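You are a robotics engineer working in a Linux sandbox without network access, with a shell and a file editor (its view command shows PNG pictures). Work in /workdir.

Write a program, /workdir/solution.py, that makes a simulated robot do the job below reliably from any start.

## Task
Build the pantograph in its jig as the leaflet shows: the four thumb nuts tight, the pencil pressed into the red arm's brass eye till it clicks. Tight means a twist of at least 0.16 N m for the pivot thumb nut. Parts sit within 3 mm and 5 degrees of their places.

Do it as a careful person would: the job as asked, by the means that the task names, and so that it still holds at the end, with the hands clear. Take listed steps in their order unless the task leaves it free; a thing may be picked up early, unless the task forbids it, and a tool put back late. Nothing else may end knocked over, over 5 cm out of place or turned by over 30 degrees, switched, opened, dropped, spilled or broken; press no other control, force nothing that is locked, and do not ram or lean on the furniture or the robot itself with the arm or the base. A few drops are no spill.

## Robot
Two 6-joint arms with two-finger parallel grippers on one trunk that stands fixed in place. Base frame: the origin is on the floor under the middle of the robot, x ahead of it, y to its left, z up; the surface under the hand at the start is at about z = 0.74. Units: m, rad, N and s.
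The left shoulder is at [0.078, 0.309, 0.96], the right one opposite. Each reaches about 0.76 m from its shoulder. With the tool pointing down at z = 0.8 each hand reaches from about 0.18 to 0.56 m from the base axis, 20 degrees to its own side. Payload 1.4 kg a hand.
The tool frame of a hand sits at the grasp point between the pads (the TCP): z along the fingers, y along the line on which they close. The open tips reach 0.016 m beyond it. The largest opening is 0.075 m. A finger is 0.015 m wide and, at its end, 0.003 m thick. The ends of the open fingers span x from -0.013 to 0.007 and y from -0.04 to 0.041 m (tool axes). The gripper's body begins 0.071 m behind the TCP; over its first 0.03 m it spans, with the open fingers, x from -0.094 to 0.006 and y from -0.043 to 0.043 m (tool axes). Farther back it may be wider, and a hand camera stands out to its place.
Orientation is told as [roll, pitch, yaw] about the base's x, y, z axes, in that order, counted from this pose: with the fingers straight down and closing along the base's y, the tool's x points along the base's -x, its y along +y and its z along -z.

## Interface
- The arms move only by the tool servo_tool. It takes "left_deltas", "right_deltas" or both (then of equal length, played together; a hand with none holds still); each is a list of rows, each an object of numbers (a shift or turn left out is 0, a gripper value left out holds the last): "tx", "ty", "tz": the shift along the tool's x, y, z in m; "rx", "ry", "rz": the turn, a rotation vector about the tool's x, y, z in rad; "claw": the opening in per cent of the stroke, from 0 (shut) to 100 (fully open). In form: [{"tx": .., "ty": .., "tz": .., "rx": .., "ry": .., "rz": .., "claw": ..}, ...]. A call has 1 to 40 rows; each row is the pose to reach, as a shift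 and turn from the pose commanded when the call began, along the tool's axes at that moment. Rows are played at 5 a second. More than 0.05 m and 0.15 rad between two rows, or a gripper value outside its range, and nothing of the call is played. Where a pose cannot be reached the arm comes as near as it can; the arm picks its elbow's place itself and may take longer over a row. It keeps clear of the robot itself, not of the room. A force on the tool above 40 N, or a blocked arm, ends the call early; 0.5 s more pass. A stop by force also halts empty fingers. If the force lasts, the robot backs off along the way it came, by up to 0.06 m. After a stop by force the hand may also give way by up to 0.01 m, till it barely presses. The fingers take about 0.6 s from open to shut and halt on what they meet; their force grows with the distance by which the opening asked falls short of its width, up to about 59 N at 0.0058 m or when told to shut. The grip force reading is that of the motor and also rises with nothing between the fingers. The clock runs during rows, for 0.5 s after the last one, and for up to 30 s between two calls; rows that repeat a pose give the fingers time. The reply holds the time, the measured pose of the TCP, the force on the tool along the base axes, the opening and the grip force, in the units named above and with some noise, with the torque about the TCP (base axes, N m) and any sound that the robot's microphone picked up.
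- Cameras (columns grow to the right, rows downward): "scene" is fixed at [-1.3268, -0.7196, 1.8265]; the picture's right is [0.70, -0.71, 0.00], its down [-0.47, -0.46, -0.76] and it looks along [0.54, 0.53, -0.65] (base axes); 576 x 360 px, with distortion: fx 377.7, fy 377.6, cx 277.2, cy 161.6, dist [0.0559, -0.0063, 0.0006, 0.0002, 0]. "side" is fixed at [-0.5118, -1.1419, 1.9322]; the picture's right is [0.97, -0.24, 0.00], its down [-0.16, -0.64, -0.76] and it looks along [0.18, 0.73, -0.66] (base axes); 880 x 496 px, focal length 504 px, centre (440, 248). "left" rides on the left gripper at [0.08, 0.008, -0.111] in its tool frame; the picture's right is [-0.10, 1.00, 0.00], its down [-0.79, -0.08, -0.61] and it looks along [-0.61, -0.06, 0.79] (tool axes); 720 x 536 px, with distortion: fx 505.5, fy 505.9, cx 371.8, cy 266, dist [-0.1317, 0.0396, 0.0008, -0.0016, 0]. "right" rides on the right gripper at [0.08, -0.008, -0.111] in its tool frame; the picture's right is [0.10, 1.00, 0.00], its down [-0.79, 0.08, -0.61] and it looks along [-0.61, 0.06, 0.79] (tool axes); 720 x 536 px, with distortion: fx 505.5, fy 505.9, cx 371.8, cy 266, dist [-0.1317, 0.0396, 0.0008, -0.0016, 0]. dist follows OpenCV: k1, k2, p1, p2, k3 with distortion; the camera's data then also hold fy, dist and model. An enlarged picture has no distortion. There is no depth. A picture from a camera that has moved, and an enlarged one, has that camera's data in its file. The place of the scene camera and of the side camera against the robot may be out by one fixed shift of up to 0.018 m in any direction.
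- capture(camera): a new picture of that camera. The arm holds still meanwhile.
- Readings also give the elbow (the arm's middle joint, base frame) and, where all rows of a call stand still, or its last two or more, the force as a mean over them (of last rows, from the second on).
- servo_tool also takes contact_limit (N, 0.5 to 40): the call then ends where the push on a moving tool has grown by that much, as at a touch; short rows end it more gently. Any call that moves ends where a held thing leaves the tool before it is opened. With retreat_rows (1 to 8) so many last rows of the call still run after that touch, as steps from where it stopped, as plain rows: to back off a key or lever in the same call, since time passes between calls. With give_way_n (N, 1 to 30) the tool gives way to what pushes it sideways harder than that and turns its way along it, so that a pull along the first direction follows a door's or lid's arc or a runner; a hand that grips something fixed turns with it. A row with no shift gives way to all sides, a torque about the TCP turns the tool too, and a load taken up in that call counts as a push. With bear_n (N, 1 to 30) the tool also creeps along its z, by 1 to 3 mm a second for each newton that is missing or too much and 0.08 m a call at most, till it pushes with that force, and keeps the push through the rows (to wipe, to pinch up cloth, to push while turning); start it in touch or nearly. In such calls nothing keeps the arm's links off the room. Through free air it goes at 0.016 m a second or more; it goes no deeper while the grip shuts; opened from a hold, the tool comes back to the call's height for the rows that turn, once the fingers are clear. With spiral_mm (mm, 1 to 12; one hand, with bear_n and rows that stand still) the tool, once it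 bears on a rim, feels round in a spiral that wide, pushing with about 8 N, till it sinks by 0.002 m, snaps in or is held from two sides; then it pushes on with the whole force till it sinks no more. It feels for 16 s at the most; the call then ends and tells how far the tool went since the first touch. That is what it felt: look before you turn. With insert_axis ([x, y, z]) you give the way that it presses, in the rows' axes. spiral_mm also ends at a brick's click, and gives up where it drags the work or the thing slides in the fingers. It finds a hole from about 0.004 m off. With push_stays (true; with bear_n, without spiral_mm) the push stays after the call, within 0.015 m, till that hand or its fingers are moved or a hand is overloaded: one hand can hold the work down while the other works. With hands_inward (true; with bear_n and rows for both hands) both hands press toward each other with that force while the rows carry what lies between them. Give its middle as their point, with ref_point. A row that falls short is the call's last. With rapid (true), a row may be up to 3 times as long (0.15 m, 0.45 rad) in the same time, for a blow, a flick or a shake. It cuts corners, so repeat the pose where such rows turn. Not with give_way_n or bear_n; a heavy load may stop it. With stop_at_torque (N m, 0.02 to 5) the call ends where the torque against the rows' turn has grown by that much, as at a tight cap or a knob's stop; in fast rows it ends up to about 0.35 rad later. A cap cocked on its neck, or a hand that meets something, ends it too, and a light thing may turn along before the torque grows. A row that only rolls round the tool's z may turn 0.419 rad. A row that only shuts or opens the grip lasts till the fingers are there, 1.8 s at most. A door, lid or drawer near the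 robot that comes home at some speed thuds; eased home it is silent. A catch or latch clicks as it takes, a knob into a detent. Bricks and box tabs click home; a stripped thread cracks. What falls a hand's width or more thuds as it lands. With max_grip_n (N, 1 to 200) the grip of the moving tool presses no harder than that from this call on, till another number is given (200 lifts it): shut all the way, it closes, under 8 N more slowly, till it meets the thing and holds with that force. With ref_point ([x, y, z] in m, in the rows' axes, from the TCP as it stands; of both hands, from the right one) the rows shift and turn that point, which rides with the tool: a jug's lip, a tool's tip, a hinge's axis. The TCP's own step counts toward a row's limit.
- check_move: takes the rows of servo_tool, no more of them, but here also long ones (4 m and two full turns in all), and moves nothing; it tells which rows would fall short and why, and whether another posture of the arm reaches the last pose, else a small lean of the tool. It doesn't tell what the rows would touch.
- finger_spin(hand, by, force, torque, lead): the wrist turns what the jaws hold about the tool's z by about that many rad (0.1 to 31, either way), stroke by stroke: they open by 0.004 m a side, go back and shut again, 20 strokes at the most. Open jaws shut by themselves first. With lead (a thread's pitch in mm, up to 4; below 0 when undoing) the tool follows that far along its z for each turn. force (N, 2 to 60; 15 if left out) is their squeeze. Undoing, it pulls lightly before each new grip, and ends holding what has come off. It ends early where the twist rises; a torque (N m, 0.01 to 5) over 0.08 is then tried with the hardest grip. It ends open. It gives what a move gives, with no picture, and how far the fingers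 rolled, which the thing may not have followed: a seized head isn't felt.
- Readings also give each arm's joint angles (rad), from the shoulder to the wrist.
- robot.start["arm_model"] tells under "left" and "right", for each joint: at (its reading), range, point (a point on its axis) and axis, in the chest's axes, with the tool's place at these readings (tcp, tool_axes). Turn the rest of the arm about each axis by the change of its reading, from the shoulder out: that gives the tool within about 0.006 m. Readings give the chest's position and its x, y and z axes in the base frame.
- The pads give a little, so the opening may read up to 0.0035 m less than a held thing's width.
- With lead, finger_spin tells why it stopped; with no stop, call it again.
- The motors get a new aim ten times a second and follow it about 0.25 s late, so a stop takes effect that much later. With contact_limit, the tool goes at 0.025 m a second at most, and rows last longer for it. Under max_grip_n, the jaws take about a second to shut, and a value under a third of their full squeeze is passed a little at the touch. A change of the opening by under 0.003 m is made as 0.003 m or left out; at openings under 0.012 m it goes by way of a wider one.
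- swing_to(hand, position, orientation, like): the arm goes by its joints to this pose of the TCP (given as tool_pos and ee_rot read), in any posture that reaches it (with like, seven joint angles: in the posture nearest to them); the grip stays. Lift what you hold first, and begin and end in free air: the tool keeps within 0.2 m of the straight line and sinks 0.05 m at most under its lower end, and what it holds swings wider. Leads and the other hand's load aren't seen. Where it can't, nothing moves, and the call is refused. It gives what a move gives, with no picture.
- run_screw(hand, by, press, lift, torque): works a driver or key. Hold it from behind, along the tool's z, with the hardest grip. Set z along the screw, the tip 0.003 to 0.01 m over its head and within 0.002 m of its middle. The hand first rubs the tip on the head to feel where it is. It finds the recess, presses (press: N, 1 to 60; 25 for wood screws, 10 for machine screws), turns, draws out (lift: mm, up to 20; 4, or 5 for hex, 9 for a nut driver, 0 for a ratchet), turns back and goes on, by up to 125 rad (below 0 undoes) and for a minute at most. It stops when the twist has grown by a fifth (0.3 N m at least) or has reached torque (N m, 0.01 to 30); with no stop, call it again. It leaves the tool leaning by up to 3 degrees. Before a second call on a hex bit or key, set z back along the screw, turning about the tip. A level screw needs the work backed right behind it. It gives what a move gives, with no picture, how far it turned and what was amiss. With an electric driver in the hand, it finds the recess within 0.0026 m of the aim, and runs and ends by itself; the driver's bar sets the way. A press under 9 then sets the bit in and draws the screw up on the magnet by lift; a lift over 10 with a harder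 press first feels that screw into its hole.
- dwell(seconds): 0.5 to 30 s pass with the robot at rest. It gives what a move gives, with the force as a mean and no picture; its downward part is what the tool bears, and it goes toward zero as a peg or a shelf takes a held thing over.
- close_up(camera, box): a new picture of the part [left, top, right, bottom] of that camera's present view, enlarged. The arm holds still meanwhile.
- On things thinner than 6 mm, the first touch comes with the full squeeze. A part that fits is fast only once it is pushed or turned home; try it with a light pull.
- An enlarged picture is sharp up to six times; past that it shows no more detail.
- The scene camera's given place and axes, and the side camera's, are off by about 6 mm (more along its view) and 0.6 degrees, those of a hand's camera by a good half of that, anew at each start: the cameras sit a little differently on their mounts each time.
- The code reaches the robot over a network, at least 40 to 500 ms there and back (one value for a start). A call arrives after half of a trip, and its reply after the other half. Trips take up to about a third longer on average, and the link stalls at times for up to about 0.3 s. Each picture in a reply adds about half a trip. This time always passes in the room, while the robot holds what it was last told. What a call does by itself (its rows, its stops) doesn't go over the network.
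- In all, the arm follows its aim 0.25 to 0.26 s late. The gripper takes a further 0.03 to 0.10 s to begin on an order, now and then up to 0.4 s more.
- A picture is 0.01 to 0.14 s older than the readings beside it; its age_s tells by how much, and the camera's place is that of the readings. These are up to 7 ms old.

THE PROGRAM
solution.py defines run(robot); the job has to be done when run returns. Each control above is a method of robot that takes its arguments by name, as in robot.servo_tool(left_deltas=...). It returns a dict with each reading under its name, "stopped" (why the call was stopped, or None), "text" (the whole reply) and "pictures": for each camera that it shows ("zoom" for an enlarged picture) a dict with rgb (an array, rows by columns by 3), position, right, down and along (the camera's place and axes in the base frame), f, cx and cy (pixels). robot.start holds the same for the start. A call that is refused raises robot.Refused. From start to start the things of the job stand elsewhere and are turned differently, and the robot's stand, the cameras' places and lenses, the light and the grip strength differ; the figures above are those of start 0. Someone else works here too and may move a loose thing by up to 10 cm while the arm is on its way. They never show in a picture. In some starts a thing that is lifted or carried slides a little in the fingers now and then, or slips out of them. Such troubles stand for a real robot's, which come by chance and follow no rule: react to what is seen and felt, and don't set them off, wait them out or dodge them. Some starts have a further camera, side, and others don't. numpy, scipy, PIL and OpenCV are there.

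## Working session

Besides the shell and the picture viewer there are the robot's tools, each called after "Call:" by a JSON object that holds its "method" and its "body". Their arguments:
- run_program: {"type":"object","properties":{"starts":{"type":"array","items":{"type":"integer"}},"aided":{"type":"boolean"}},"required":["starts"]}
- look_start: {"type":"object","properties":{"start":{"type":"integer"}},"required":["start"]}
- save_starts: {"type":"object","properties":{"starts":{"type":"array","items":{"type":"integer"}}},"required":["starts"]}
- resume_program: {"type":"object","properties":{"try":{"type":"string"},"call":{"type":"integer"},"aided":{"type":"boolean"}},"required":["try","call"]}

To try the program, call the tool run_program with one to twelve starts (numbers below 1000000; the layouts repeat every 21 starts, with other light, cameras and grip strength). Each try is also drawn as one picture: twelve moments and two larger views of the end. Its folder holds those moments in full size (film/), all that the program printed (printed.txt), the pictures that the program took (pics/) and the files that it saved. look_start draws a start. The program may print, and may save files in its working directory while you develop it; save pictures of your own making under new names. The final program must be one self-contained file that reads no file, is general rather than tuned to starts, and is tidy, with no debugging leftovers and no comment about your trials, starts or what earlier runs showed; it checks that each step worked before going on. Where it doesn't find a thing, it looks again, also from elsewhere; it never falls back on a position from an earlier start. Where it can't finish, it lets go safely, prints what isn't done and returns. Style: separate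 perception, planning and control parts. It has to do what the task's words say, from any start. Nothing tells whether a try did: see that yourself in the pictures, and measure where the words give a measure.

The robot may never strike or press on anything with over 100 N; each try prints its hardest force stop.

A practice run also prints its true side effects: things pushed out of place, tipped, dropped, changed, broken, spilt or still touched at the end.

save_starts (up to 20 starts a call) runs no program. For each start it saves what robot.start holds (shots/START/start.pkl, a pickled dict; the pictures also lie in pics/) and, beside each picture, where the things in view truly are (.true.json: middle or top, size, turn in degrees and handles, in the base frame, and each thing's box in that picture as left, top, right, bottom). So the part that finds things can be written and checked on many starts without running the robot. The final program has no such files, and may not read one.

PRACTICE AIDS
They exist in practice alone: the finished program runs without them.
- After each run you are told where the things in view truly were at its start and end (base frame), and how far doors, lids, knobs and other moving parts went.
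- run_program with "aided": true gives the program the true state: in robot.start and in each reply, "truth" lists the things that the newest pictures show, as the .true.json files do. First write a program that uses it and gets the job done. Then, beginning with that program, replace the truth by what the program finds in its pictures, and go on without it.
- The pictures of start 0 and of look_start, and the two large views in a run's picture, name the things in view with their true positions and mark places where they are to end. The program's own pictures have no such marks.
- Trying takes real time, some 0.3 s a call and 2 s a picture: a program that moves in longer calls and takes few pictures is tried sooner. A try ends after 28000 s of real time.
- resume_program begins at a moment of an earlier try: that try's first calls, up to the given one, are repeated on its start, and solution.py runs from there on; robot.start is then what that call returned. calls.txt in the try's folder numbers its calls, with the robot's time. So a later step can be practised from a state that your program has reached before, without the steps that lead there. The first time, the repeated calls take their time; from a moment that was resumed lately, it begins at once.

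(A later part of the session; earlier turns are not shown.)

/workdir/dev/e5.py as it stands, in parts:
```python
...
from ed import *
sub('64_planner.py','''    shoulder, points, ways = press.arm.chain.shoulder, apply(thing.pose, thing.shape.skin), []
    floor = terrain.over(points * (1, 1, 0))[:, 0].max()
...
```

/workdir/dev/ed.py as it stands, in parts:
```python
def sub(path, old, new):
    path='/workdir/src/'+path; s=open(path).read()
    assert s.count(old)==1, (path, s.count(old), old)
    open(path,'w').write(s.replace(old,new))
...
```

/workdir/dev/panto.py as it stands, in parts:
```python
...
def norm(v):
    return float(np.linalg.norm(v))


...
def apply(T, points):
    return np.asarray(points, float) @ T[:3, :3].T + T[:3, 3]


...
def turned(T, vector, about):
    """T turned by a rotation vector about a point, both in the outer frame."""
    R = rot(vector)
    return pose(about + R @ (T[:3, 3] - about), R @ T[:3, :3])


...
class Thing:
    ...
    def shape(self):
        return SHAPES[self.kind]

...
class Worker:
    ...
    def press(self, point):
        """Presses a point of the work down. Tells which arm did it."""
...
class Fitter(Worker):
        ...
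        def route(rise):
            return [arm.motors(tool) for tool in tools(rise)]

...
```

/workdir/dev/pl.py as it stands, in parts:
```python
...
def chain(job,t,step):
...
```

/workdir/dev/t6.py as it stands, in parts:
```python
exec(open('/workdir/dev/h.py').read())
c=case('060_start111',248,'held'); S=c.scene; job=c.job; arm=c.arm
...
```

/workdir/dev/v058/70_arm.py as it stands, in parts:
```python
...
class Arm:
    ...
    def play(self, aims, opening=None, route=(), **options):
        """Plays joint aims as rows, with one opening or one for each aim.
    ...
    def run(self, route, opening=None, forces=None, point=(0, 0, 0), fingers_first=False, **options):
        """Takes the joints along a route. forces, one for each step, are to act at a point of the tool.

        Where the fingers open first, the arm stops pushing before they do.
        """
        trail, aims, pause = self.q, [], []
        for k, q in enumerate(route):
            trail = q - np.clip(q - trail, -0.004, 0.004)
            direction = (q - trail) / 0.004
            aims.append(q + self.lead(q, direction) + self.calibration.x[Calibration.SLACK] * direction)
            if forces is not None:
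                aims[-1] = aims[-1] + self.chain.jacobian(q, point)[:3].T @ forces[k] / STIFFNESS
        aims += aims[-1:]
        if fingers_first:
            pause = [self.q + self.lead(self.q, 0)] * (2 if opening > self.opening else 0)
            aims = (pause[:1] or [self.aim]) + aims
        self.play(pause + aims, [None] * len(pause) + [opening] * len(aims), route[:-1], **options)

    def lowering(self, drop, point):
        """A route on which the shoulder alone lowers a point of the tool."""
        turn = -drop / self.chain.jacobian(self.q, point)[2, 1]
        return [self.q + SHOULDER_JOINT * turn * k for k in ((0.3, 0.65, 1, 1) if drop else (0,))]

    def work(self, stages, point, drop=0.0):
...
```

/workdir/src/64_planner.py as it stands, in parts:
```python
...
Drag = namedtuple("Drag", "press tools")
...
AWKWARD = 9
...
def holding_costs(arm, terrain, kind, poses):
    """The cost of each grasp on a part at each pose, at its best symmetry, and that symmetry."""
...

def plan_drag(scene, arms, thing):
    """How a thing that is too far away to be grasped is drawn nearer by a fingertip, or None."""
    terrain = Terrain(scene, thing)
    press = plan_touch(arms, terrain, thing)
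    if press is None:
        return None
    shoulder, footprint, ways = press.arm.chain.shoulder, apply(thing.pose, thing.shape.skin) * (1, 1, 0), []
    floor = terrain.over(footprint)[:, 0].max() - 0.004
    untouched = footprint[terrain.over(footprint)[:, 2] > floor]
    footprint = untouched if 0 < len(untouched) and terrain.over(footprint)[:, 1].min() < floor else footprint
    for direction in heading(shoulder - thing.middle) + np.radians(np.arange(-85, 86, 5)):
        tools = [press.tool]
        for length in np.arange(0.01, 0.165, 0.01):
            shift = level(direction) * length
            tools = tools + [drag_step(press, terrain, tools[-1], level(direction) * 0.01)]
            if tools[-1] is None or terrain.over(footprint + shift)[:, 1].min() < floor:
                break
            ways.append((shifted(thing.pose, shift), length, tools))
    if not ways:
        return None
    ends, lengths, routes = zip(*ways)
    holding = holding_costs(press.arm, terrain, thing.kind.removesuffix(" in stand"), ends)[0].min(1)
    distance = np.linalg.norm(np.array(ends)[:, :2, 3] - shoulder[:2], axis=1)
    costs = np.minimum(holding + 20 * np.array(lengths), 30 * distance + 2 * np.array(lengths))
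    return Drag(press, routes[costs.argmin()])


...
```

```bash
cd /workdir; cat src/85_skills.py src/90_job.py
```

```text
# ----------------------------------------------------------------------------
# Control: fitting the parts
# ----------------------------------------------------------------------------

ASIDE = np.array([(0, 0), (0, 0), (1.8, 0), (-1.8, 0), (0, 1.5), (0, -1.5), (3.5, 0), (-3.5, 0),
                  (1.8, 1.7), (-1.8, -1.7), (1.8, -1.7), (-1.8, 1.7), (5, 0), (-5, 0)]) / 1000
THREAD_LENGTH = 0.006
THREAD_PITCH = 0.001
MOST_TURNS = 10
TURNING_GRIP = 40
TIGHT = 0.22
HARDEST_PUSH = 31


def ahead_of(arm):
    """The level direction in which a hand's camera looks."""
    return unit((arm.pose @ arm.calibration.mount)[:3, 2] * (1, 1, 0))


def aside(arm):
    """Shifts to try round an aim; widest along the camera's line of sight, where it measures worst."""
    return ASIDE @ [ahead_of(arm), np.cross(Z, ahead_of(arm))]


class Fitter(Worker):
    def plug(self, arm, seat):
        """Dips one corner of a square peg into its socket, pushes it into the socket's corner, and rights it."""
        block, terrain = arm.held.shape.pieces[0], Terrain(self.scene, arm.held)
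        inward = np.sign(apply(inv(seat), arm.chain.shoulder)[:2])
        for corner in 2 * ((1, 1), (-1, -1), (1, -1), (-1, 1)):
            low = block.centre + block.half * (*inward * corner, -1)
            toward = unit(seat[:3, :3] @ (*inward * corner, 0))
            depth = self.scene.jig[2, 3] - apply(seat, low)[2]
            tilted = turned(seat, np.cross(Z, toward) * 0.0012 / block.half[0], apply(seat, low))
            over = shifted(tilted, Z * (depth - 0.002) - toward * 0.004)
            if not (can_hold(arm, terrain, seat) and can_hold(arm, terrain, over)):
                continue
            arm.move(shifted(over, Z * 0.016) @ inv(arm.hold))
            self.check_hold(arm)
            drop = arm.poise_load(over, low, np.array([0.8, 0.8, 1, 30, 30, 10]) / 1000, 0.006)
            stages = [(None, -Z * 3, 2),
                      (shifted(over, toward * 0.004), toward * 4 - Z * 2.5, 4), (None, toward * 4 - Z * 2.5, 2),
                      (shifted(seat, Z * (depth - 0.006)), toward * 2 - Z * 3, 7), (seat, -Z * 5, 3)]
            arm.work(stages, low, drop + 0.001)
            off = apply(inv(seat) @ arm.load, low) - low
            if off[2] + abs(off[:2]).max() < 0.0035:
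                return
            arm.rise(0.022, 0.004)
        raise Trouble(f"the {arm.held.kind} does not go into its socket")

    def line_up(self, arm, entry):
        """Holds the load a little over the pose at which it enters its place, and measures it there."""
        arm.move(shifted(entry, Z * 0.012) @ inv(arm.hold))
        self.check_hold(arm)

    def thread(self, arm, goal, studs):
        """Lowers the holes of an arm over their studs."""
        tips = apply(self.scene.jig, [SEAT[stud] + Z * (SEATED + STUD_TOP) for stud in studs[-2:]])
        entry = shifted(goal, Z * (tips[0, 2] - goal[2, 3]))
        holes = apply(inv(entry), tips)
        for shift in aside(arm):
            self.line_up(arm, entry)
            drop = arm.poise_load(shifted(entry, shift), holes.mean(0), np.array([0.5, 0.5, 1, 15, 15, 6]) / 1000)
            arm.work([], holes.mean(0), drop + 0.003)
            arm.move(shifted(entry, shift - Z * 0.011) @ inv(arm.hold), 0.003)
            if (apply(arm.load, holes) - tips)[:, 2].max() < -0.006:
                arm.work([(goal, 0 * Z, 5), (goal, -Z * 2, 2)], holes.mean(0))
                return
            arm.rise(0.022, 0.004)
        raise Trouble(f"the {arm.held.kind} does not go over its studs")

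    def cap(self, arm, goal):
        """Sets a nut on its stud, and draws it to and fro there till it sinks.

        Seen from steeply above, a held nut seems farther from the camera than it is.
        """
        entry = shifted(goal, Z * (SEATED + STUD_TOP - TOP))
        beyond = ahead_of(arm) * np.interp(-arm.pose[2, 0], (0, 0.17, 0.34, 0.66), (0.001, 0.002, 0.002, 0))
        for shift in aside(arm):
            self.line_up(arm, entry)
            drop = arm.poise_load(shifted(entry, shift + beyond), 0 * Z, np.array([0.5, 0.5, 1, 15, 15, 50]) / 1000)
            arm.work([(None, -Z * 3, 3)], 0 * Z, drop + 0.003)
            landing = arm.load
            for distance in (0.007, -0.007):
                if arm.load[2, 3] > entry[2, 3] - 0.004:
                    arm.work([(None, -Z * 3, 1), (shifted(landing, ahead_of(arm) * distance), -Z * 3, 5)], 0 * Z)
            if self.is_caught(arm):
                return
            arm.rise(0.022, 0.004)
        raise Trouble("the nut does not go over its stud")

    @staticmethod
    def is_caught(arm):
        """Nudges the held nut both ways. One that rests on the stud's tip, or beside it, gives way."""
        start = arm.load
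        for way in np.outer((1, -1), ahead_of(arm)):
            arm.move(shifted(start, way * 0.012 + Z * 0.0015) @ inv(arm.hold), 0.004)
            if (arm.load - start)[:3, 3] @ way > 0.007:
                return False
        arm.work([(start, 0 * Z, 3), (start, -Z * 3, 3)], 0 * Z)
        return True

    def tighten(self, nut, place):
        """Turns a nut down its thread, stroke by stroke, till its twist stops three strokes in a row."""
        middle = apply(place, Z * WHEEL)
        plan = plan_strokes(self.scene, self.arms, nut, middle)
        if plan is None:
            raise Trouble("no hand can turn the nut")
        arm, pad = plan.arm, pad_point(plan.lean, WHEEL_DEPTH)
        yaws = np.linspace(plan.first, plan.last, int((plan.first - plan.last) / 0.2) + 2)

        def tools(rise):
            return [pad_tool(middle + Z * rise, plan.lean, yaw, WHEEL_DEPTH) for yaw in yaws]

        def route(rise):
            return [arm.motors(tool) for tool in tools(rise)]

        self.travel(arm, route(HOVER)[-1], NUT_OPENING)
        for part in np.array_split(route(0.025)[::-1], 2):
            arm.run(part)
            self.look(arm)
        height, way_in, stops = nut.pose[2, 3] - place[2, 3], [], 0
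        for turns in np.arange(0, MOST_TURNS, (plan.first - plan.last) / (2 * np.pi)):
            rise = max(height - turns * THREAD_PITCH, 0.0015)
            way_down = [route(rise + k)[0] for k in (0.004, 0.002, 0)]
            arm.run(way_in + way_down, NUT_OPENING, fingers_first=True, rapid=True)
            self.straddle(arm, tools(rise)[0], pad)
            stroke = route(rise)
            stops = stops + 1 if self.twist(arm, stroke[1:], pad) else 0
            if arm.opening < NUT_WIDTH / 2:
                self.scene.doubt(nut)
            if not arm.spans(NUT_WIDTH):
                raise Trouble(f"the fingers closed to {arm.opening:.4f} m on the nut")
            if stops == 3:
                arm.grip(NUT_OPENING)
                arm.rise(HOVER)
                return arm
            way_in = route(rise + 0.004)[np.linalg.norm(stroke - arm.q, axis=1).argmin():0:-1]
        raise Trouble("the nut does not come tight")

    @staticmethod
    def straddle(arm, tool, pad):
        """Settles the open fingers beside a nut, and comes anew from above if one of them has caught on it."""
        within = GRASP_WITHIN * (1.7, 1.7, 1.5, 2, 2, 4)
        for _ in range(3):
            if arm.miss(tool, pad)[2] > -0.008 and arm.settle(tool, within, pad, tries=4) < 2.5:
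                return
            arm.rise(0.015, 0.005)
            arm.run(arm.lowering(arm.poise(tool, pad, within, 0.015), pad))
        raise Trouble("the fingers do not get round the nut")

    @staticmethod
    def twist(arm, stroke, pad):
        """Grips and turns, pressing lightly. Tells whether the twist of a tight nut ended the stroke."""
        try:
            arm.run(stroke, 0, [-2 * Z] * len(stroke), pad, fingers_first=True, rapid=True,
                    max_grip_n=TURNING_GRIP, stop_at_torque=TIGHT)
        except Stop as stop:
            if "torque" not in str(stop):
                raise
            return True
        return False

    def enter_eye(self, arm, goal):
        """Puts the pencil's tip through the red arm's eye, and lowers it onto its collar."""
        eye = shifted(goal, Z * COLLAR)
        for shift in aside(arm):
            self.line_up(arm, eye)
            drop = arm.poise_load(shifted(eye, 1.5 * shift), 0 * Z, np.array([0.8, 0.8, 1, 20, 20, 80]) / 1000)
            arm.work([(None, -Z, 2)], 0 * Z, drop + 0.006)
            if arm.load[2, 3] < eye[2, 3] - 0.005:
                arm.move(shifted(goal, Z * 0.003) @ inv(arm.hold), 0.004)
                if arm.load[2, 3] < goal[2, 3] + 0.012:
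                    return
            arm.move(shifted(eye, Z * 0.012) @ inv(arm.hold), 0.004)
        raise Trouble("the pencil does not go into the eye")

    def press_home(self, arm, goal):
        """Presses the pencil ever harder till it clicks, and lets go of it. Tells whether it clicked."""
        arm.clicked = False
        for force in range(8, 52, 4):
            arm.work([(goal, -Z * (force - 4), 1), (goal, -Z * force, 3)], 0 * Z)
            if arm.clicked or arm.push > HARDEST_PUSH:
                break
        arm.work([(None, -Z * 2, 1)], 0 * Z)
        self.let_go(arm)
        return arm.clicked
# ----------------------------------------------------------------------------
# The job: the leaflet's steps, each one checked, and what is done when one goes wrong
# ----------------------------------------------------------------------------

MOST_FAILURES = 10
SEATED_WITHIN = 0.002


def kinds_for(step):
    return ("pencil in stand", "pencil") if step.kind == "pencil" else (step.kind,)


class Job(Fitter):
    def __init__(self, robot):
        super().__init__(robot)
        self.ready, self.done, self.failures = False, set(), Counter()
        self.last_place = WORK_POINT

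    def first_move(self, thing, step):
        """The first move that brings a part to its place, or a rough pinch where it is hard to grasp, or None."""
        if thing.askew:
            return plan_flattening(self.scene, self.arms, thing, self.origins.get(thing.kind, thing.pose))
        move = plan_move(self.scene, self.arms, thing, self.scene.jig @ step.place)
        if thing.kind not in BARS and (move is None or move.strain > AWKWARD):
            pinch = plan_pinch(self.scene, self.arms, thing)
            if pinch and (move is None or pinch.strain < move.strain):
                return pinch
        return move

    def choose(self, step):
        """The loose part that is best taken for a step: after a failure, one that lies at the step's place."""
        goal = self.scene.jig @ step.place

        def found():
            return self.scene.loose(*kinds_for(step))

        def cost(thing):
            move = plan_move(self.scene, self.arms, thing, goal)
            return (move.cost if move else 2 * AWKWARD) - 12 * min(thing.score, 0.7)

        if not found():
            self.scene.astray.update([step.kind] if self.failures[step.name] else [])
            for point in (self.last_place, goal[:3, 3]):
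                self.seek(kinds_like(step.kind), point, found)
            self.survey(self.arms, kinds_like(step.kind), found)
        if not found():
            raise Trouble(f"no {step.kind} is found")
        fallen = [thing for thing in found()
                  if self.failures[step.name] and norm((thing.middle - goal[:3, 3])[:2]) < 0.035]
        left = STOCK.get(step.kind, 1) - sum(thing.kind == step.kind for thing in self.scene.things if thing.seat)
        likely = fallen or found()[:max(left, 1)]
        return min(likely, key=cost) if len(likely) > 1 else likely[0]

    def find(self, step):
        """Chooses a part, and makes sure by a close look that it is still there. Tells it and its first move."""
        checked = []
        for _ in range(10):
            thing = self.choose(step)
            move, self.last_place = self.first_move(thing, step), thing.middle
            if thing in checked:
                return thing, move
            arm, tool = (move.arm, thing.pose @ move.grasp.tool) if move else (self.nearest_arm(thing.middle), None)
            checked += self.inspect(arm, thing, tool)
            checked += [thing] * (thing.misses > 1)
        raise Trouble(f"no {step.kind} is found")

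    def occupant(self, step):
        """The peg that an earlier attempt has left in or on a step's socket, or None."""
        if step.kind not in PEGS or not self.failures[step.name]:
            return None
        peg = Thing(step.kind, self.scene.jig @ step.place)
        arm = self.nearest_arm(peg.middle)
        pictures = list(self.views_of(arm, peg, peg.pose, (0, 0.6, -0.6)))
        return self.scene.occupant(arm, pictures, peg) if pictures else None

    def draw_nearer(self, thing):
        """Drags a far thing in with a fingertip or, where that barely reaches, with a rake. Tells whether it could."""
        drag = plan_drag(self.scene, self.arms, thing)
        easy = drag and drag.press.arm.motors(drag.press.tool)[2] > EASY_ELBOW
        rake = None if easy else plan_rake(self.scene, self.nearest_arm(thing.middle), thing)
        if rake:
            self.rake(thing, rake)
        elif drag:
            self.drag(thing, drag)
        return bool(rake or drag)

    def fetch(self, step):
        """Brings a part over its place, by way of the jig where it has to be taken anew."""
        occupant = self.occupant(step)
        for _ in range(9):
            thing, move = (occupant, self.first_move(occupant, step)) if occupant else self.find(step)
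            occupant = None
            if (move is None or move.strain > AWKWARD + 3) and self.draw_nearer(thing):
                continue
            if move is None:
                self.scene.doubt(thing)
                break
            self.pick(thing, move)
            if move.goal is None:
                self.set_down(move.arm)
                continue
            self.carry(move.arm, move.goal)
            if move.final:
                return move
            self.lay_down(move.arm, move.goal)
            self.let_go(move.arm)
        raise Trouble(f"the {step.kind} cannot be brought to its place")

    def height_in_place(self, arm, thing, step):
        """How far a thing stands above its place, or None if it is not seen there from any of three sides.

        A peg that leans toward the camera looks much like an upright one, so a poor sight of it needs a second one.
        """
        place = nearest_alike(thing.kind, self.scene.jig @ step.place, thing.pose)
        heights = []
        for picture in self.views_of(arm, thing, place, (None, 0.55, -0.55)):
            fit = self.scene.measure_seated(picture, thing, place)
            off = apply(fit.pose - place, thing.shape.middle)
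            if fit.support > 0.6 and fit.count > 20 and norm(off[:2]) < 0.003 and off[2] > -0.003:
                again = any(abs(off[2] - height) < 0.003 for height in heights)
                if thing.kind not in PEGS or fit.support > 0.8 or again:
                    thing.pose = shifted(place, Z * off[2])
                    return off[2]
                heights.append(off[2])
        return None

    def confirm(self, arm, thing, step):
        """Makes sure by sight that a thing sits in its place. One that hangs part way down is pressed home."""
        height = self.height_in_place(arm, thing, step)
        if height is not None and SEATED_WITHIN < height < (np.inf if step.studs else 0.0065):
            holes = [apply(inv(thing.pose) @ self.scene.jig, SEAT[stud])[0] for stud in step.studs]
            for x in [hole - np.copysign(0.03, hole) for hole in holes] or [0]:
                arm = self.press(apply(thing.pose, (x, 0, thing.shape.corners[:, 2].max())))
            height = self.height_in_place(arm, thing, step)
        if height is None or height > SEATED_WITHIN + 0.001:
            self.find_anew(thing)
            raise Trouble(f"the {thing.kind} does not sit in its place")
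        thing.pose, thing.seat = shifted(thing.pose, -Z * height), step.name

    def perform(self, step):
        ways = {"pencil": self.fit_pencil, "thumb nut": self.fit_nut, "joint": self.bed_down}
        ways.get(step.kind, self.fit_part)(step)
        self.done.add(step.name)

    def place(self, step):
        """Puts a part in its place, unless it is there already. Tells the part, and a hand that is near it."""
        thing = self.scene.seated(step.name)
        if thing:
            return thing, self.nearest_arm(thing.middle)
        move = self.fetch(step)
        thing = move.arm.held
        if step.kind in PEGS:
            self.plug(move.arm, move.goal)
        elif step.kind in BARS:
            self.thread(move.arm, move.goal, step.studs)
        else:
            self.cap(move.arm, move.goal)
        thing.seat = step.name
        self.let_go(move.arm)
        return thing, move.arm

    def clear_socket(self, step):
        """Takes away an arm that has come to lie over a peg's place."""
        for bar in self.scene.loose(*BARS):
            socket = apply(inv(bar.pose) @ self.scene.jig, SEAT[step.name])
            over = abs(socket[:2]) < bar.shape.pieces[0].half[:2] + 0.016
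            move = over.all() and plan_move(self.scene, self.arms, bar, bar.pose)
            if move:
                self.pick(bar, move)
                self.set_down(move.arm)

    def fit_part(self, step):
        if step.kind in PEGS:
            self.clear_socket(step)
        thing, arm = self.place(step)
        self.confirm(arm, thing, step)

    def fit_nut(self, step):
        """A nut is lifted again only if it is seen perched on the stud's tip, as it may have caught the thread."""
        nut, arm = self.place(step)
        height = self.height_in_place(arm, nut, step)
        if height is None:
            self.find_anew(nut)
            raise Trouble("the nut is not seen on its stud")
        if height > THREAD_LENGTH + 0.0035:
            nut.seat = None
            raise Trouble("the nut is not on its stud")
        arm = self.tighten(nut, self.scene.jig @ step.place)
        if not self.is_down(arm, nut, step) and not self.is_down(self.press_nut(nut), nut, step):
            raise Trouble("the nut is not down on the arms")

    def is_down(self, arm, nut, step):
        height = self.height_in_place(arm, nut, step)
        return height is not None and height < SEATED_WITHIN + 0.0005

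    def press_nut(self, nut):
        return self.press(apply(nut.pose, Z * NUT_HEIGHT))

    def fit_pencil(self, step):
        """A pencil that already stands in the eye is not lifted again, as the whole frame might come with it."""
        pencil = self.scene.seated(step.name)
        if pencil:
            move = plan_move(self.scene, self.arms, pencil, pencil.pose)
            if move is None:
                raise Trouble("no hand can press the pencil")
            self.take_hold(pencil, move)
        else:
            move = self.fetch(step)
            pencil = move.arm.held
            self.enter_eye(move.arm, move.goal)
        pencil.seat = step.name
        with self.frame_held_down(move.arm):
            clicked = self.press_home(move.arm, move.goal)
        if not clicked:
            self.confirm(move.arm, pencil, step)
            raise Trouble("the pencil does not click in")

    @contextlib.contextmanager
    def frame_held_down(self, busy):
        """A push on the eye levers the frame up, so the left hand leans on the left joint while the right one works."""
        right, left = self.arms
        plan = plan_press(self.scene, [left], apply(self.scene.seated("left nut").pose, Z * NUT_HEIGHT))
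        helping = busy is right and plan is not None
        if helping:
            self.lean_on(plan, 10)
        yield
        if helping:
            left.rise(HOVER)

    def bed_down(self, step):
        """Presses a joint into its socket, out of which the pencil's push may have levered it."""
        nut_step = next(other for other in NUT_STEPS if other.studs == step.studs)
        nut = self.scene.seated(nut_step.name)
        if not self.is_down(self.press_nut(nut), nut, nut_step):
            raise Trouble("the joint does not go down in its socket")

    def regroup(self, step):
        """After a setback: gets the hands empty and clear, and finds what has fallen."""
        if step.kind in BARS:
            self.scene.astray.add(step.kind)
            self.reopen_posts(step)
        for arm in self.arms:
            if not arm.parked:
                arm.troubles.append(arm.pose)
            if arm.held and arm.held.seat is None and arm.empty:
                self.recover_fallen(arm, step)
            else:
                self.release(arm)

    def reopen_posts(self, step):
        """An arm that did not go on may have disturbed its posts, so those that are still bare are checked again."""
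        covered = {stud for group in LEAFLET for other in group if other.name in self.done for stud in other.studs}
        self.done -= set(step.studs) - covered

    def find_anew(self, thing):
        """Forgets where a thing was, and searches for it round there."""
        self.scene.things = [other for other in self.scene.things if other is not thing]
        self.scene.astray.add(thing.kind)
        count = len(self.scene.loose(thing.kind))
        below = thing.middle * (1, 1, 0) + Z * TABLE
        self.seek(kinds_like(thing.kind), below, lambda: len(self.scene.loose(thing.kind)) > count)

    def release(self, arm):
        if arm.held is None:
            if arm.pose[2, 3] < CRUISE:
                arm.rise(HOVER, opening=arm.opening + FINGER_ROOM, fingers_first=True)
        elif arm.held.seat or arm.empty:
            self.let_go(arm)
        else:
            self.set_down(arm)

    def recover_fallen(self, arm, step):
        """Finds what has slipped out of a hand. Over its place, it may have fallen into it."""
        thing = arm.held
        thing.pose, arm.held = arm.load, None
        arm.rise(0.03, opening=STROKE)
        off = apply(self.scene.jig @ step.place - thing.pose, thing.shape.middle)
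        if thing.kind == step.kind and norm(off) < 0.06 and self.height_in_place(arm, thing, step) is not None:
            thing.seat = step.name
        else:
            self.find_anew(thing)

    def set_down(self, arm):
        arm.rise(0.03, 0.008)
        goal = plan_set_down(self.scene, arm)
        if goal is None:
            goal = self.origins[arm.held.kind]
        self.carry(arm, goal)
        self.lay_down(arm, goal)
        self.let_go(arm)

    def next_step(self):
        """The step of the leaflet's first unfinished picture that has failed least."""
        for group in LEAFLET:
            steps = [step for step in group if step.name not in self.done]
            if steps:
                return min(steps, key=lambda step: self.failures[step.name] // 2)
        return None

    def build(self):
        """Works through the leaflet. Whatever goes wrong in a step, the hands are cleared and it is tried again."""
        upset = None
        while (step := self.next_step()) and self.failures[step.name] < MOST_FAILURES:
            try:
                if upset:
                    self.regroup(upset)
                    upset = None
                elif not self.ready:
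                    self.prepare()
                    self.ready = True
                else:
                    self.perform(step)
            except Exception as setback:
                print(f"{step.name}: {setback}")
                self.failures[step.name] += 1
                upset = step

    def withdraw(self):
        for arm in self.arms:
            for action in (self.release, self.park):
                try:
                    action(arm)
                except Exception as setback:
                    print(f"withdrawing the {arm.name} arm: {setback}")


def run(robot):
    job = Job(robot)
    job.build()
    job.withdraw()
    undone = [step.name for group in LEAFLET for step in group if step.name not in job.done]
    print("Not done: " + ", ".join(undone) if undone else "The pantograph is built.")
```

```bash
cd /workdir; cat dev/t6.py; cat src/60_terrain.py; python - <<'E'
import sys; sys.path.insert(0,'/workdir/dev')
from ed import *
sub('64_planner.py','''    ends, lengths, routes = zip(*ways)
    holding = holding_costs(press.arm, terrain, thing.kind.removesuffix(" in stand"), ends)[0].min(1)
    distance = np.linalg.norm(np.array(ends)[:, :2, 3] - shoulder[:2], axis=1)
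    costs = np.minimum(holding + 20 * np.array(lengths), 30 * distance + 2 * np.array(lengths))
    return Drag(press, routes[costs.argmin()])
''','''    ends, lengths, routes = zip(*ways)
    return Drag(press, routes[drag_costs(press.arm, terrain, thing, ends, np.array(lengths)).argmin()])
''')
sub('64_planner.py','''def plan_drag(scene, arms, thing):''','''def drag_costs(arm, terrain, thing, ends, lengths):
    """A drag best ends where the thing can be grasped as it lies; failing that, where it could be if it were turned."""
    def holding(turn):
        poses = [turned(T, Z * turn, apply(T, thing.shape.middle)) for T in ends]
        return holding_costs(arm, terrain, thing.kind.removesuffix(" in stand"), poses)[0].min(1)

    costs = holding(0) + 20 * lengths
    if costs.min() < 2 * AWKWARD:
        return costs
    hemmed_in = np.mean([np.isinf(holding(turn)) for turn in np.arange(1, 6) * np.pi / 3], 0)
    distance = np.linalg.norm(np.array(ends)[:, :2, 3] - arm.chain.shoulder[:2], axis=1)
    return np.minimum(costs, 30 * distance + 2 * lengths + 15 * hemmed_in)


def plan_drag(scene, arms, thing):''')
sub('70_arm.py','''        self.play(pause + aims, [None] * len(pause) + [opening] * len(aims), route[:-1], **options)
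''','''        try:
            self.play(pause + aims, [None] * len(pause) + [opening] * len(aims), route[:-1], **options)
        except Stop as stop:
            arrived = forces is None and len(route) and abs(self.q - route[-1]).max() < 0.03
            if not (arrived and "blocked" in str(stop)):
                raise
''')
E
python dev/build.py; time python dev/t6.py
```

```text
exec(open('/workdir/dev/h.py').read())
c=case('060_start111',248,'held'); S=c.scene; job=c.job; arm=c.arm
t=S.loose('pivot post')[0]
arm.held=None
t0=time.time(); d=plan_drag(S,job.arms,t); print(time.time()-t0, d and (short(d.tools[0]),short(d.tools[-1]),len(d.tools)), d.press.arm.motors(d.press.tool))
t.pose=shifted(t.pose,apply(d.tools[-1],d.press.tip)-apply(d.tools[0],d.press.tip)); print(mm(t.middle))
m=plan_move(S,job.arms,t,S.jig@LEAFLET[0][2].place); print(m and (m.cost,m.strain,short(t.pose@m.grasp.tool)))
import cProfile
cProfile.run('m=plan_pinch(S,job.arms,t)','/tmp/p'); print(m and (m.cost,m.strain,short(t.pose@m.grasp.tool)))
import pstats; pstats.Stats('/tmp/p').sort_stats('cumtime').print_stats(10)

# ----------------------------------------------------------------------------
# Planning: the room that the hand has over the table
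# ----------------------------------------------------------------------------

MARGINS = (0.001, 0.003, 0.006, 0.012, 0.02)


FINGER_SKINS = [skin(solid, spacing) for solid, spacing in zip(FINGER_SOLIDS[1], (0.004, 0.009))]
BODY_SKIN = np.vstack([skin(PALM, 0.013), skin(WRIST, 0.025), skin(CAMERA_BODY, 0.009)])


def hand_points(opening):
    """Points on the fingertips, and on the rest of the hand."""
    tips, roots = (np.vstack([(points + Y * opening / 2) * (1, side, 1) for side in (-1, 1)])
                   for points in FINGER_SKINS)
    return tips, np.vstack([roots, BODY_SKIN])


class Terrain:
    """The height of all that stands on the table, also widened by each of the margins."""
    CELL = 0.002
    ORIGIN = np.array([-0.35, -0.75])
    SIZE = (500, 850)

    def __init__(self, scene, without=None):
        self.to_jig = inv(scene.jig)
        self.height = np.full(self.SIZE, TABLE, np.float32)
        self.height[:, int((WORK_AREA[1, 1] - self.ORIGIN[1]) / self.CELL):] = TABLE + CLUTTER_HEIGHT
        paper = cv2.resize(scene.paper().astype(np.uint8), self.SIZE[::-1], interpolation=cv2.INTER_NEAREST)
        leaflet = np.minimum(cv2.distanceTransform(paper, cv2.DIST_L2, 3) * 0.006, 0.3)
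        self.height = np.maximum(self.height, TABLE + leaflet)
        for solid in scene.fixtures() + [s for thing in scene.things if thing is not without for s in thing.solids]:
            outline = cv2.convexHull((self.cells(solid.corners)[:, ::-1] * 8).round().astype(np.int32))
            mask = cv2.fillConvexPoly(np.zeros(self.SIZE, np.uint8), outline, 1, shift=3) > 0
            self.height[mask] = np.maximum(self.height[mask], solid.corners[:, 2].max())
        self.widened = np.stack([cv2.dilate(self.height, cv2.getStructuringElement(
            cv2.MORPH_ELLIPSE, (2 * int(margin / self.CELL) + 1,) * 2)).ravel() for margin in MARGINS], 1)

    def cells(self, points):
        return (points @ self.to_jig[:2, :3].T + self.to_jig[:2, 3] - self.ORIGIN) / self.CELL

    def over(self, points):
        """How high points are over the terrain, for each margin."""
        cells = np.clip(self.cells(points) + 0.5, 0, np.subtract(self.SIZE, 1)).astype(int)
        return points[..., 2:] - self.widened[cells[..., 0] * self.SIZE[1] + cells[..., 1]]

    def rested(self, shape, T):
        """T, raised out of what it lies on."""
        points = apply(T, shape.skin)
        sunk = -self.over(points[points[:, 2] < points[:, 2].min() + 0.002])[:, 0]
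        return shifted(T, Z * sunk[sunk < 0.006].max(initial=0))

    def crowding(self, tools, opening):
        """The cost of the hand's nearness to things at many poses; infinite where it would touch."""
        tips, body = hand_points(opening)
        costs = []
        for batch in np.array_split(tools, len(tools) // 200 + 1):
            turns, shifts = batch[:, :3, :3], batch[:, None, :3, 3]
            tip_room, body_room = (self.over(np.einsum("nab,pb->npa", turns, points) + shifts).min(1)
                                   for points in (tips, body))
            costs.append((tip_room[:, :4] < (0.0005, 0.001, 0.0015, 0.002)) @ (1e6, 1.5, 0.6, 0.2)
                         + (body_room[:, 1:] < (0.002, 0.005, 0.008, 0.012)) @ (1e6, 2.0, 0.6, 0.2))
        costs = np.concatenate(costs)
        return np.where(costs < 1e5, costs, np.inf)
1.7085108757019043 ('[ 714 -118  796] L48 y-86', '[ 716 -210  796] L46 y-93', 10) [0.2 1.3 0.9 0.2 1.8 1.6]
[ 693.7 -214.   748.9]
None
(np.float64(11.934315814703272), np.float64(2.934315814703272), '[ 676 -214  761] L47 y-1')
Mon Dec 28 10:12:50 2026    /tmp/p

         956475 function calls in 16.612 seconds

   Ordered by: cumulative time
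   List reduced from 182 to 10 due to restriction <10>

   ncalls  tottime  percall  cumtime  percall filename:lineno(function)
        1    0.000    0.000   16.613   16.613 {built-in method builtins.exec}
        1    0.002    0.002   16.613   16.613 <string>:1(<module>)
        1    0.195    0.195   16.611   16.611 /workdir/dev/panto.py:1753(plan_pinch)
     2153    0.032    0.000    9.909    0.005 /workdir/dev/panto.py:1650(hand_costs)
     2108    0.088    0.000    9.134    0.004 /workdir/dev/panto.py:1488(crowding)
     6324    0.210    0.000    8.867    0.001 /workdir/dev/panto.py:1494(<genexpr>)
     6369    5.494    0.001    5.494    0.001 {built-in method numpy._core._multiarray_umath.c_einsum}
      600    0.892    0.001    4.956    0.008 /workdir/dev/panto.py:1541(pinches)
    34234    4.420    0.000    4.420    0.000 {method 'reduce' of 'numpy.ufunc' objects}


real	0m19.716s
user	0m19.793s
sys	0m0.197s
```

```bash
cd /workdir; grep -a -n -E "^[a-z]+( [a-z]+)?: |CRASH" runs/058_start98/printed.txt; cat dev/lg2.py; cat dev/harness_solution.py; cat dev/h.py
```

```text
41:anchor: the right arm was stopped: stopped in row 9 (right hand): the arm was blocked; the commanded pose is now the measured one
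43:anchor: the right arm was stopped: stopped in row 5 (right hand): the arm was blocked; the commanded pose is now the measured one
45:tracer: the right arm was stopped: stopped in row 5 (right hand): the arm was blocked; the commanded pose is now the measured one
47:tracer: the right arm was stopped: stopped in row 5 (right hand): the arm was blocked; the commanded pose is now the measured one
exec(open('/workdir/dev/h.py').read())
np.set_printoptions(precision=4,suppress=True,linewidth=200)
run,a,b=sys.argv[1],int(sys.argv[2]),int(sys.argv[3])
log=pickle.load(open(f'/workdir/runs/{run}/log.pkl','rb'))
for n,name,kw,r in log:
    if a<=n<=b and name in('servo_tool','swing_to'):
        side='right' if 'right_deltas' in kw or kw.get('hand')=='right' else 'left'
        rows=kw.get(side+'_deltas',[])
        print(n,name[:5],side[0],len(rows),rows and rows[-1].get('claw') and round(rows[-1]['claw']),np.round(np.array(r[side+'_tool_pos'])*1000,1),np.round(np.delete(r[side+'_joint angles'],2),2),r[side+'_contact_force'],r[side+'_opening'],extra(r)[:90])
exec(open('/workdir/dev/h.py').read())
def run(robot): play(robot, most=6)
import sys; sys.path.insert(0,'/workdir/dev')
sys.dont_write_bytecode=True
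import panto
from panto import *
import traceback
exec(open('/workdir/dev/dbg.py').read())
class Spy:
    def __init__(s,robot,n=0):
        s.r=robot; s.n=n; s.npic=0; s.start=robot.start; s.Refused=robot.Refused; s.log=[]; s.clock=0; s.truth=robot.start.get('truth')
    def __getattr__(s,name):
        if name.startswith('__'): raise AttributeError(name)
        f=getattr(s.r,name)
        def call(**kw):
            r=f(**kw); s.n+=1; s.npic+=name in('capture','close_up')
            s.clock=r.get('clock',s.clock); s.truth=r.get('truth',s.truth)
            s.log.append((s.n,name,kw,{k:v for k,v in r.items() if k!='pictures'}))
            return r
        return call
def checkpoint(w,label):
    spy=w.arms[0].robot
    for a in w.arms: a.robot=None
    pickle.dump((spy.n,w),open(f'ck_{label}.pkl','wb'))
    for a in w.arms: a.robot=spy
    print(f'[ck {label} call {spy.n} t={spy.clock:.0f}]')
def restore(robot,path):
    n,w=pickle.load(open(path,'rb'))
    spy=Spy(robot,n)
    for a in w.arms: a.robot=spy; a.__dict__.setdefault('clicked',False); a.__dict__.setdefault('in_step',True)
    return spy,w
def savelog(spy): pickle.dump(spy.log,open('log.pkl','wb'))
def mm(v): return np.round(np.array(v)*1000,1)
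def describe(T):
    return f'{mm(T[:3,3])} yaw {np.degrees(heading(T[:3,0])):.0f} tilt {np.degrees(np.arccos(np.clip(T[2,2],-1,1))):.1f}'
def tooldesc(T):
    return f'{mm(T[:3,3])} lean {np.degrees(np.arccos(np.clip(-T[2,2],-1,1))):.0f} yaw {np.degrees(heading(T[:3,1]))-90:.0f}'
def seat_pose(S,name): return S.jig@pose(SEAT[name]-Z*JIG_THICKNESS)
def near_truth(spy,kind,p):
    ts=[t for t in (spy.truth or []) if kind in t['name']]
    return min(ts,key=lambda t:norm(np.array(t['centre'])-p)) if ts else None
def tr(spy,kind,p):
    t=near_truth(spy,kind,p)
    return t and (t['centre'],t['yaw'],t['tilt'],t['foot_top_z'])
def extra(r):
    return ' | '.join(l for l in r['text'].split('\n') if not any(l.startswith(k) for k in('left_','right_','chest','clock','right joints','left joints','stops so far')))
def choose(w,kind,goal):
    ms=[(plan_move(w.scene,w.arms,t,goal),t) for t in w.scene.loose(kind)]
    ms=[x for x in ms if x[0]]
    return min(ms,key=lambda x:x[0].cost)
def say(step,t,m):
    print(step.name,m.arm.name,'final' if m.final else 'RELAY',round(m.cost,1),m.grasp.width,tooldesc(t.pose@m.grasp.tool),'->',tooldesc(m.goal@m.grasp.tool))
def heldpic(arm):
    tp=tool_picture(arm,arm.last_picture); return draw(tp,[(shown(tp,arm.held.shape,arm.hold),(0,0,255))])
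def seenpic(w,arm,t):
    p=w.scene.view(arm,arm.last_picture); return draw(p,[(shown(p,t.shape,t.pose),(0,0,255))])
def small(ims,n,name,k=0.5): montage([cv2.resize(i,None,fx=k,fy=k,interpolation=cv2.INTER_AREA) for i in ims],n,name)
def get(w,step,ims):
    for k in range(3):
        try: return get1(w,step,ims)
        except Trouble as e:
            print('TROUBLE',e)
            for a in w.arms:
                if not a.parked: a.move(shifted(a.pose,Z*0.04))
def get1(w,step,ims):
    goal=w.scene.jig@step.place
    while True:
        m,t=choose(w,step.kind,goal); w.inspect(m.arm,t,t.pose@m.grasp.tool)
        m,t=choose(w,step.kind,goal); say(step,t,m); arm=m.arm
        ex=w.examine
        def spyex(arm,t):
            try: ex(arm,t)
            finally: ims.append(seenpic(w,arm,t)); print(' seen',describe(t.pose))
        w.examine=spyex
        try: w.pick(t,m)
        finally: del w.examine
        fit=w.carry(arm,m.goal,0.04); ims.append(heldpic(arm))
        print(' held',arm.opening,round(fit.support,2),fit.count,mm(to_twist(arm.hold@m.grasp.tool)))
        if m.final: return m,t
        w.lay_down(arm,m.goal); w.let_go(arm)
def trace(w,spy):
    """Prints what the skills do."""
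    import functools
    def wrapm(cls,name,after):
        f=getattr(cls,name)
        if hasattr(f,'orig'): f=f.orig
        def g(self,*a,**k):
            r=f(self,*a,**k); after(self,r,*a); return r
        g.orig=f; setattr(cls,name,g)
    def pre(): return f'[{spy.n} {spy.clock:.0f}s]'
    wrapm(Worker,'check_hold',lambda s,fit,arm:print(pre(),'  hold',round(fit.support,2),fit.count,mm(to_twist(arm.hold@arm.grasp.tool)),arm.opening))
    def worked(arm,r,stages,point,*a):
        T=arm.load; print(pre(),'  work',mm(apply(inv(w.scene.jig),apply(T,point))),'tilt',round(np.degrees(np.arccos(np.clip(T[2,2],-1,1))),1),spy.log[-1][3][arm.name+'_contact_force'],extra(spy.log[-1][3]))
    wrapm(Arm,'work',worked)
    def ran(arm,r,*a):
        kw=spy.log[-1][2]; rep=spy.log[-1][3]
        if kw.get('max_grip_n')==TURNING_GRIP: print(pre(),'  stroke',arm.twist,arm.opening,rep[arm.name+'_contact_force'],extra(rep))
        elif extra(rep): print(pre(),'  note',extra(rep))
    wrapm(Arm,'run',ran)
def short(T): return f'{np.round(T[:3,3]*1000).astype(int)} L{np.degrees(np.arccos(np.clip(-T[2,2],-1,1))):.0f} y{np.degrees(wrap(heading(T[:3,1])-np.pi/2)):.0f}'
def watch(job,spy,pics=True):
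    """Logs what the job does, saves checkpoints and overlay pictures."""
    def pre(): return f'[{spy.n} {spy.clock:.0f}s]'
    def wrapm(cls,name,before=None,after=None):
        f=getattr(cls,name); f=getattr(f,'orig',f)
        def g(self,*a,**k):
            if before: before(self,*a)
            try: r=f(self,*a,**k)
            except Exception as e:
                if not isinstance(e,(Trouble,spy.Refused)) and not getattr(e,'told',0): e.told=1; print('CRASH'); traceback.print_exc(file=sys.stdout)
                raise
            if after: after(self,r,*a)
            return r
        g.orig=f; setattr(cls,name,g)
    def wrapf(name,after):
        f=getattr(panto,name); f=getattr(f,'orig',f)
        def g(*a,**k):
            r=f(*a,**k); after(r,*a); return r
        g.orig=f; setattr(panto,name,g)
    os.makedirs('o',exist_ok=True)
    def save(tag,im): cv2.imwrite(f'o/{spy.n:04d}_{tag}.jpg',im)
    def ck(self,step):
        checkpoint(self,f'{spy.n}')
        print(pre(),'STEP',step.name,flush=True); savelog(spy)
    wrapm(Job,'perform',ck)
    wrapm(Job,'regroup',lambda s,step:print(pre(),'REGROUP',[(a.name,a.held and a.held.kind,a.opening) for a in s.arms if not a.parked]))
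    wrapm(Worker,'prepare',None,lambda s,r:print(pre(),'prepared',describe(s.scene.jig),[(t.kind[:8],round(t.score,2),*np.round(t.middle[:2]*100).astype(int).tolist()) for t in s.scene.things]))
    wrapm(Worker,'survey',lambda s,*a:print(pre(),'survey'))
    wrapm(Worker,'seek',lambda s,k,p,e:print(pre(),'seek',mm(p)))
    wrapm(Worker,'inspect',None,lambda s,r,arm,t,*a:None if t in r else print(pre(),' inspect: not seen',t.kind,mm(t.middle),t in s.scene.things))
    wrapm(Worker,'pick',lambda s,t,m:print(pre(),' pick',t.kind,round(t.score,2),m.arm.name,'final' if m.final else 'RELAY',round(m.cost,1),m.grasp.width,'rough'*m.grasp.rough,short(t.pose@m.grasp.tool),'->',m.goal is not None and short(m.goal@m.grasp.tool),'lying'*int(t.pose[2,2]<0.9)))
    wrapm(Worker,'press',lambda s,p,*a:print(pre(),' press',mm(apply(inv(s.scene.jig),p))))
    wrapm(Worker,'drag',lambda s,t,p:print(pre(),' drag',t.kind,round(t.score,2),p.press.arm.name,short(p.tools[0]),'->',short(p.tools[-1]),'lying'*int(t.pose[2,2]<0.9)))
    wrapm(Worker,'lean_on',None,lambda s,r,p,*a:print(pre(),'  leaning',p.arm.name,mm(apply(inv(s.scene.jig),apply(p.arm.pose,p.tip))),spy.log[-1][3][p.arm.name+'_contact_force']))
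    wrapm(Scene,'locate_hand',None,lambda s,r,arm,pic:None if r else print(pre(),'  nofix'))
    def measured(s,fit,pic,mat,t):
        if fit is None: print(pre(),'  measure hidden'); save('meas',draw(pic,[(shown(pic,t.shape,t.pose),(0,0,255))])); return
        print(pre(),'  measure',t.kind,round(fit.support,2),fit.count,mm(fit.pose[:3,3]-t.pose[:3,3]),describe(fit.pose))
        save('meas',draw(pic,[(shown(pic,t.shape,fit.pose),(0,0,255))]))
    wrapm(Scene,'measure',None,measured)
    def seated(s,fit,pic,t,T):
        print(pre(),'  seated',t.kind,round(fit.support,2),fit.count,mm(apply(fit.pose,t.shape.middle)-apply(T,t.shape.middle)))
        save('seat',draw(pic,[(shown(pic,t.shape,fit.pose),(0,0,255))]))
    wrapm(Scene,'measure_seated',None,seated)
    def occupied(s,peg,arm,pics,probe):
        print(pre(),'  occupant',peg and describe(inv(s.jig)@peg.pose))
        if peg: save('occ',draw(pics[-1],[(shown(pics[-1],peg.shape,peg.pose),(0,0,255))]))
    wrapm(Scene,'occupant',None,occupied)
    def held(fit,arm,data):
        d=to_twist(fit.pose@arm.grasp.tool)
        print(pre(),'  hold',round(fit.support,2),fit.count,mm(d[:3]),np.round(np.degrees(d[3:]),1),arm.opening)
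        tp=tool_picture(arm,data); save('hold',draw(tp,[(shown(tp,arm.held.shape,fit.pose),(0,0,255))]))
    wrapf('locate_held',held)
    def worked(arm,r,stages,point,*a):
        T=arm.load; print(pre(),'  work',mm(apply(inv(job.scene.jig),apply(T,point))),'tilt',round(np.degrees(np.arccos(np.clip(T[2,2],-1,1))),1),spy.log[-1][3][arm.name+'_contact_force'],extra(spy.log[-1][3]))
    wrapm(Arm,'work',None,worked)
    strokes=[]
    def ran(arm,r,*a):
        rep=spy.log[-1][3]
        if extra(rep): print(pre(),'  note',extra(rep)[:200])
    wrapm(Arm,'run',None,ran)
    wrapf('plan_strokes',lambda p,*a:(strokes.clear(),print(pre(),' strokes',p and (p.arm.name,np.round(np.degrees(p[2:]))))))
    tw=getattr(Fitter.twist,'orig',Fitter.twist)
    def twist(arm,stroke,pad):
        n=len(spy.log); r=tw(arm,stroke,pad); rep=spy.log[n][3]
        strokes.append(f"{rep[arm.name+'_ft_torque'][2]:.2f}"+(f'!{np.linalg.norm(stroke-arm.q,axis=1).argmin()}/{len(stroke)}' if r else ''))
        if r and extra(rep).count('|'): print(pre(),'  note',extra(rep)[:250])
        return r
    twist.orig=tw; Fitter.twist=staticmethod(twist)
    ic=getattr(Fitter.is_caught,'orig',Fitter.is_caught)
    def caught(arm):
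        st,way,mv,seen=arm.load,ahead_of(arm),arm.move,[]
        def move(*a,**k):
            mv(*a,**k); d=(arm.load-st)[:3,3]; seen.append((mm([d@way,d@np.cross(Z,way),d[2]]),spy.log[-1][3][arm.name+'_contact_force']))
        arm.move=move
        try: r=ic(arm)
        finally: del arm.move
        print(pre(),'  nudge',r,'from z',mm(st[2,3]-job.scene.jig[2,3]),*seen[0]); return r
    caught.orig=ic; Fitter.is_caught=staticmethod(caught)
    tg=getattr(Fitter.tighten,'orig',Fitter.tighten)
    def tighten(s,*a):
        try: return tg(s,*a)
        finally: print(pre(),'  twists',' '.join(strokes))
    tighten.orig=tg; Fitter.tighten=tighten
def dump_cases(job,spy):
    """Saves the state at each perception call, to be run again offline."""
    import zlib
    os.makedirs('cases',exist_ok=True)
    def put(tag,pic,**kw):
        saved=[(a.robot,a.last_picture) for a in job.arms]
        for a in job.arms: a.robot=a.last_picture=None
        d=dict(kw,job=job,n=spy.n,npic=spy.npic,tag=tag,pose=pic and pic.pose,hidden=pic and pic.hidden)
        open(f'cases/{spy.n:04d}_{tag}.z','wb').write(zlib.compress(pickle.dumps(d),1))
        for a,(r,l) in zip(job.arms,saved): a.robot,a.last_picture=r,l
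    def hook(cls,name,f):
        g=getattr(cls,name)
        def h(*a,**k): f(*a,**k); return g(*a,**k)
        h.orig=getattr(g,'orig',g); setattr(cls,name,h)
    hook(Scene,'search',lambda s,arm,pic,kinds,*a,**k:put('search',pic,arm=arm,kinds=tuple(kinds),caller=sys._getframe(2).f_code.co_name))
    hook(Scene,'measure',lambda s,pic,mat,t:put('measure',pic,thing=t,T=t.pose))
    hook(Scene,'measure_seated',lambda s,pic,t,T,*a,**k:put('seated',pic,thing=t,T=T))
    hook(panto,'locate_held',lambda arm,data:put('held',None,arm=arm))
def case(run,n,tag=''):
    import zlib,types
    f=n if isinstance(n,str) else glob.glob(f'/workdir/runs/{run}/cases/{n:04d}_{tag}*.z')[0]
    c=types.SimpleNamespace(**pickle.loads(zlib.decompress(open(f,'rb').read())))
    c.run=run; c.data=load_pic(pic_files(run)[c.npic-1]); c.scene=c.job.scene
    if c.pose is not None: c.pic=Picture(c.data,c.pose); c.pic.hidden=c.hidden
    return c
def pic_files(run): return sorted((f for f in glob.glob(f'/workdir/runs/{run}/pics/*.png') if not os.path.basename(f).startswith('000_')),key=lambda f:int(os.path.basename(f).split('_')[0]))
def load_pic(f):
    d=json.load(open(f[:-4]+'.json')); d['rgb']=cv2.imread(f)[...,::-1].copy(); return d
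def play(robot,path=None,until=None,most=None):
    if most: panto.MOST_FAILURES=most
    if path:
        spy,job=restore(robot,path); job.__dict__.setdefault('misses',0)
    else:
        spy=Spy(robot); job=Job(spy)
    watch(job,spy); dump_cases(job,spy)
    if until:
        ns=Job.next_step
        Job.next_step=lambda s:None if until in s.done else ns(s)
    try:
        job.build(); job.withdraw()
    except Exception:
        traceback.print_exc(file=sys.stdout)
    savelog(spy)
    out=sys.stdout
    print(' '*6000+'RESULT',f'{spy.clock:.0f}s',dict(job.failures),'undone',[s.name for g in LEAFLET for s in g if s.name not in job.done])
def peek_drag():
    """Takes pictures before and after the stroke of a drag."""
    dr=Worker.drag
    def drag(self,thing,plan):
        arm=plan.press.arm; run=Arm.run
        def spyrun(a,route,*x,**k):
            if k.get('forces') is not None:
                p=self.scene.view(a,a.picture()); print('  touch at',mm(apply(a.pose,plan.press.tip)-thing.middle),np.round(a.q,3))
                cv2.imwrite(f'o/{a.robot.n:04d}_touch.jpg',draw(p,[(shown(p,thing.shape,thing.pose),(0,0,255))]))
                run(a,route,*x,**k)
                p=self.scene.view(a,a.picture()); cv2.imwrite(f'o/{a.robot.n:04d}_after.jpg',draw(p,[]))
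            else: run(a,route,*x,**k)
        Arm.run=spyrun
        try: dr(self,thing,plan)
        finally: Arm.run=run
    Worker.drag=drag
```

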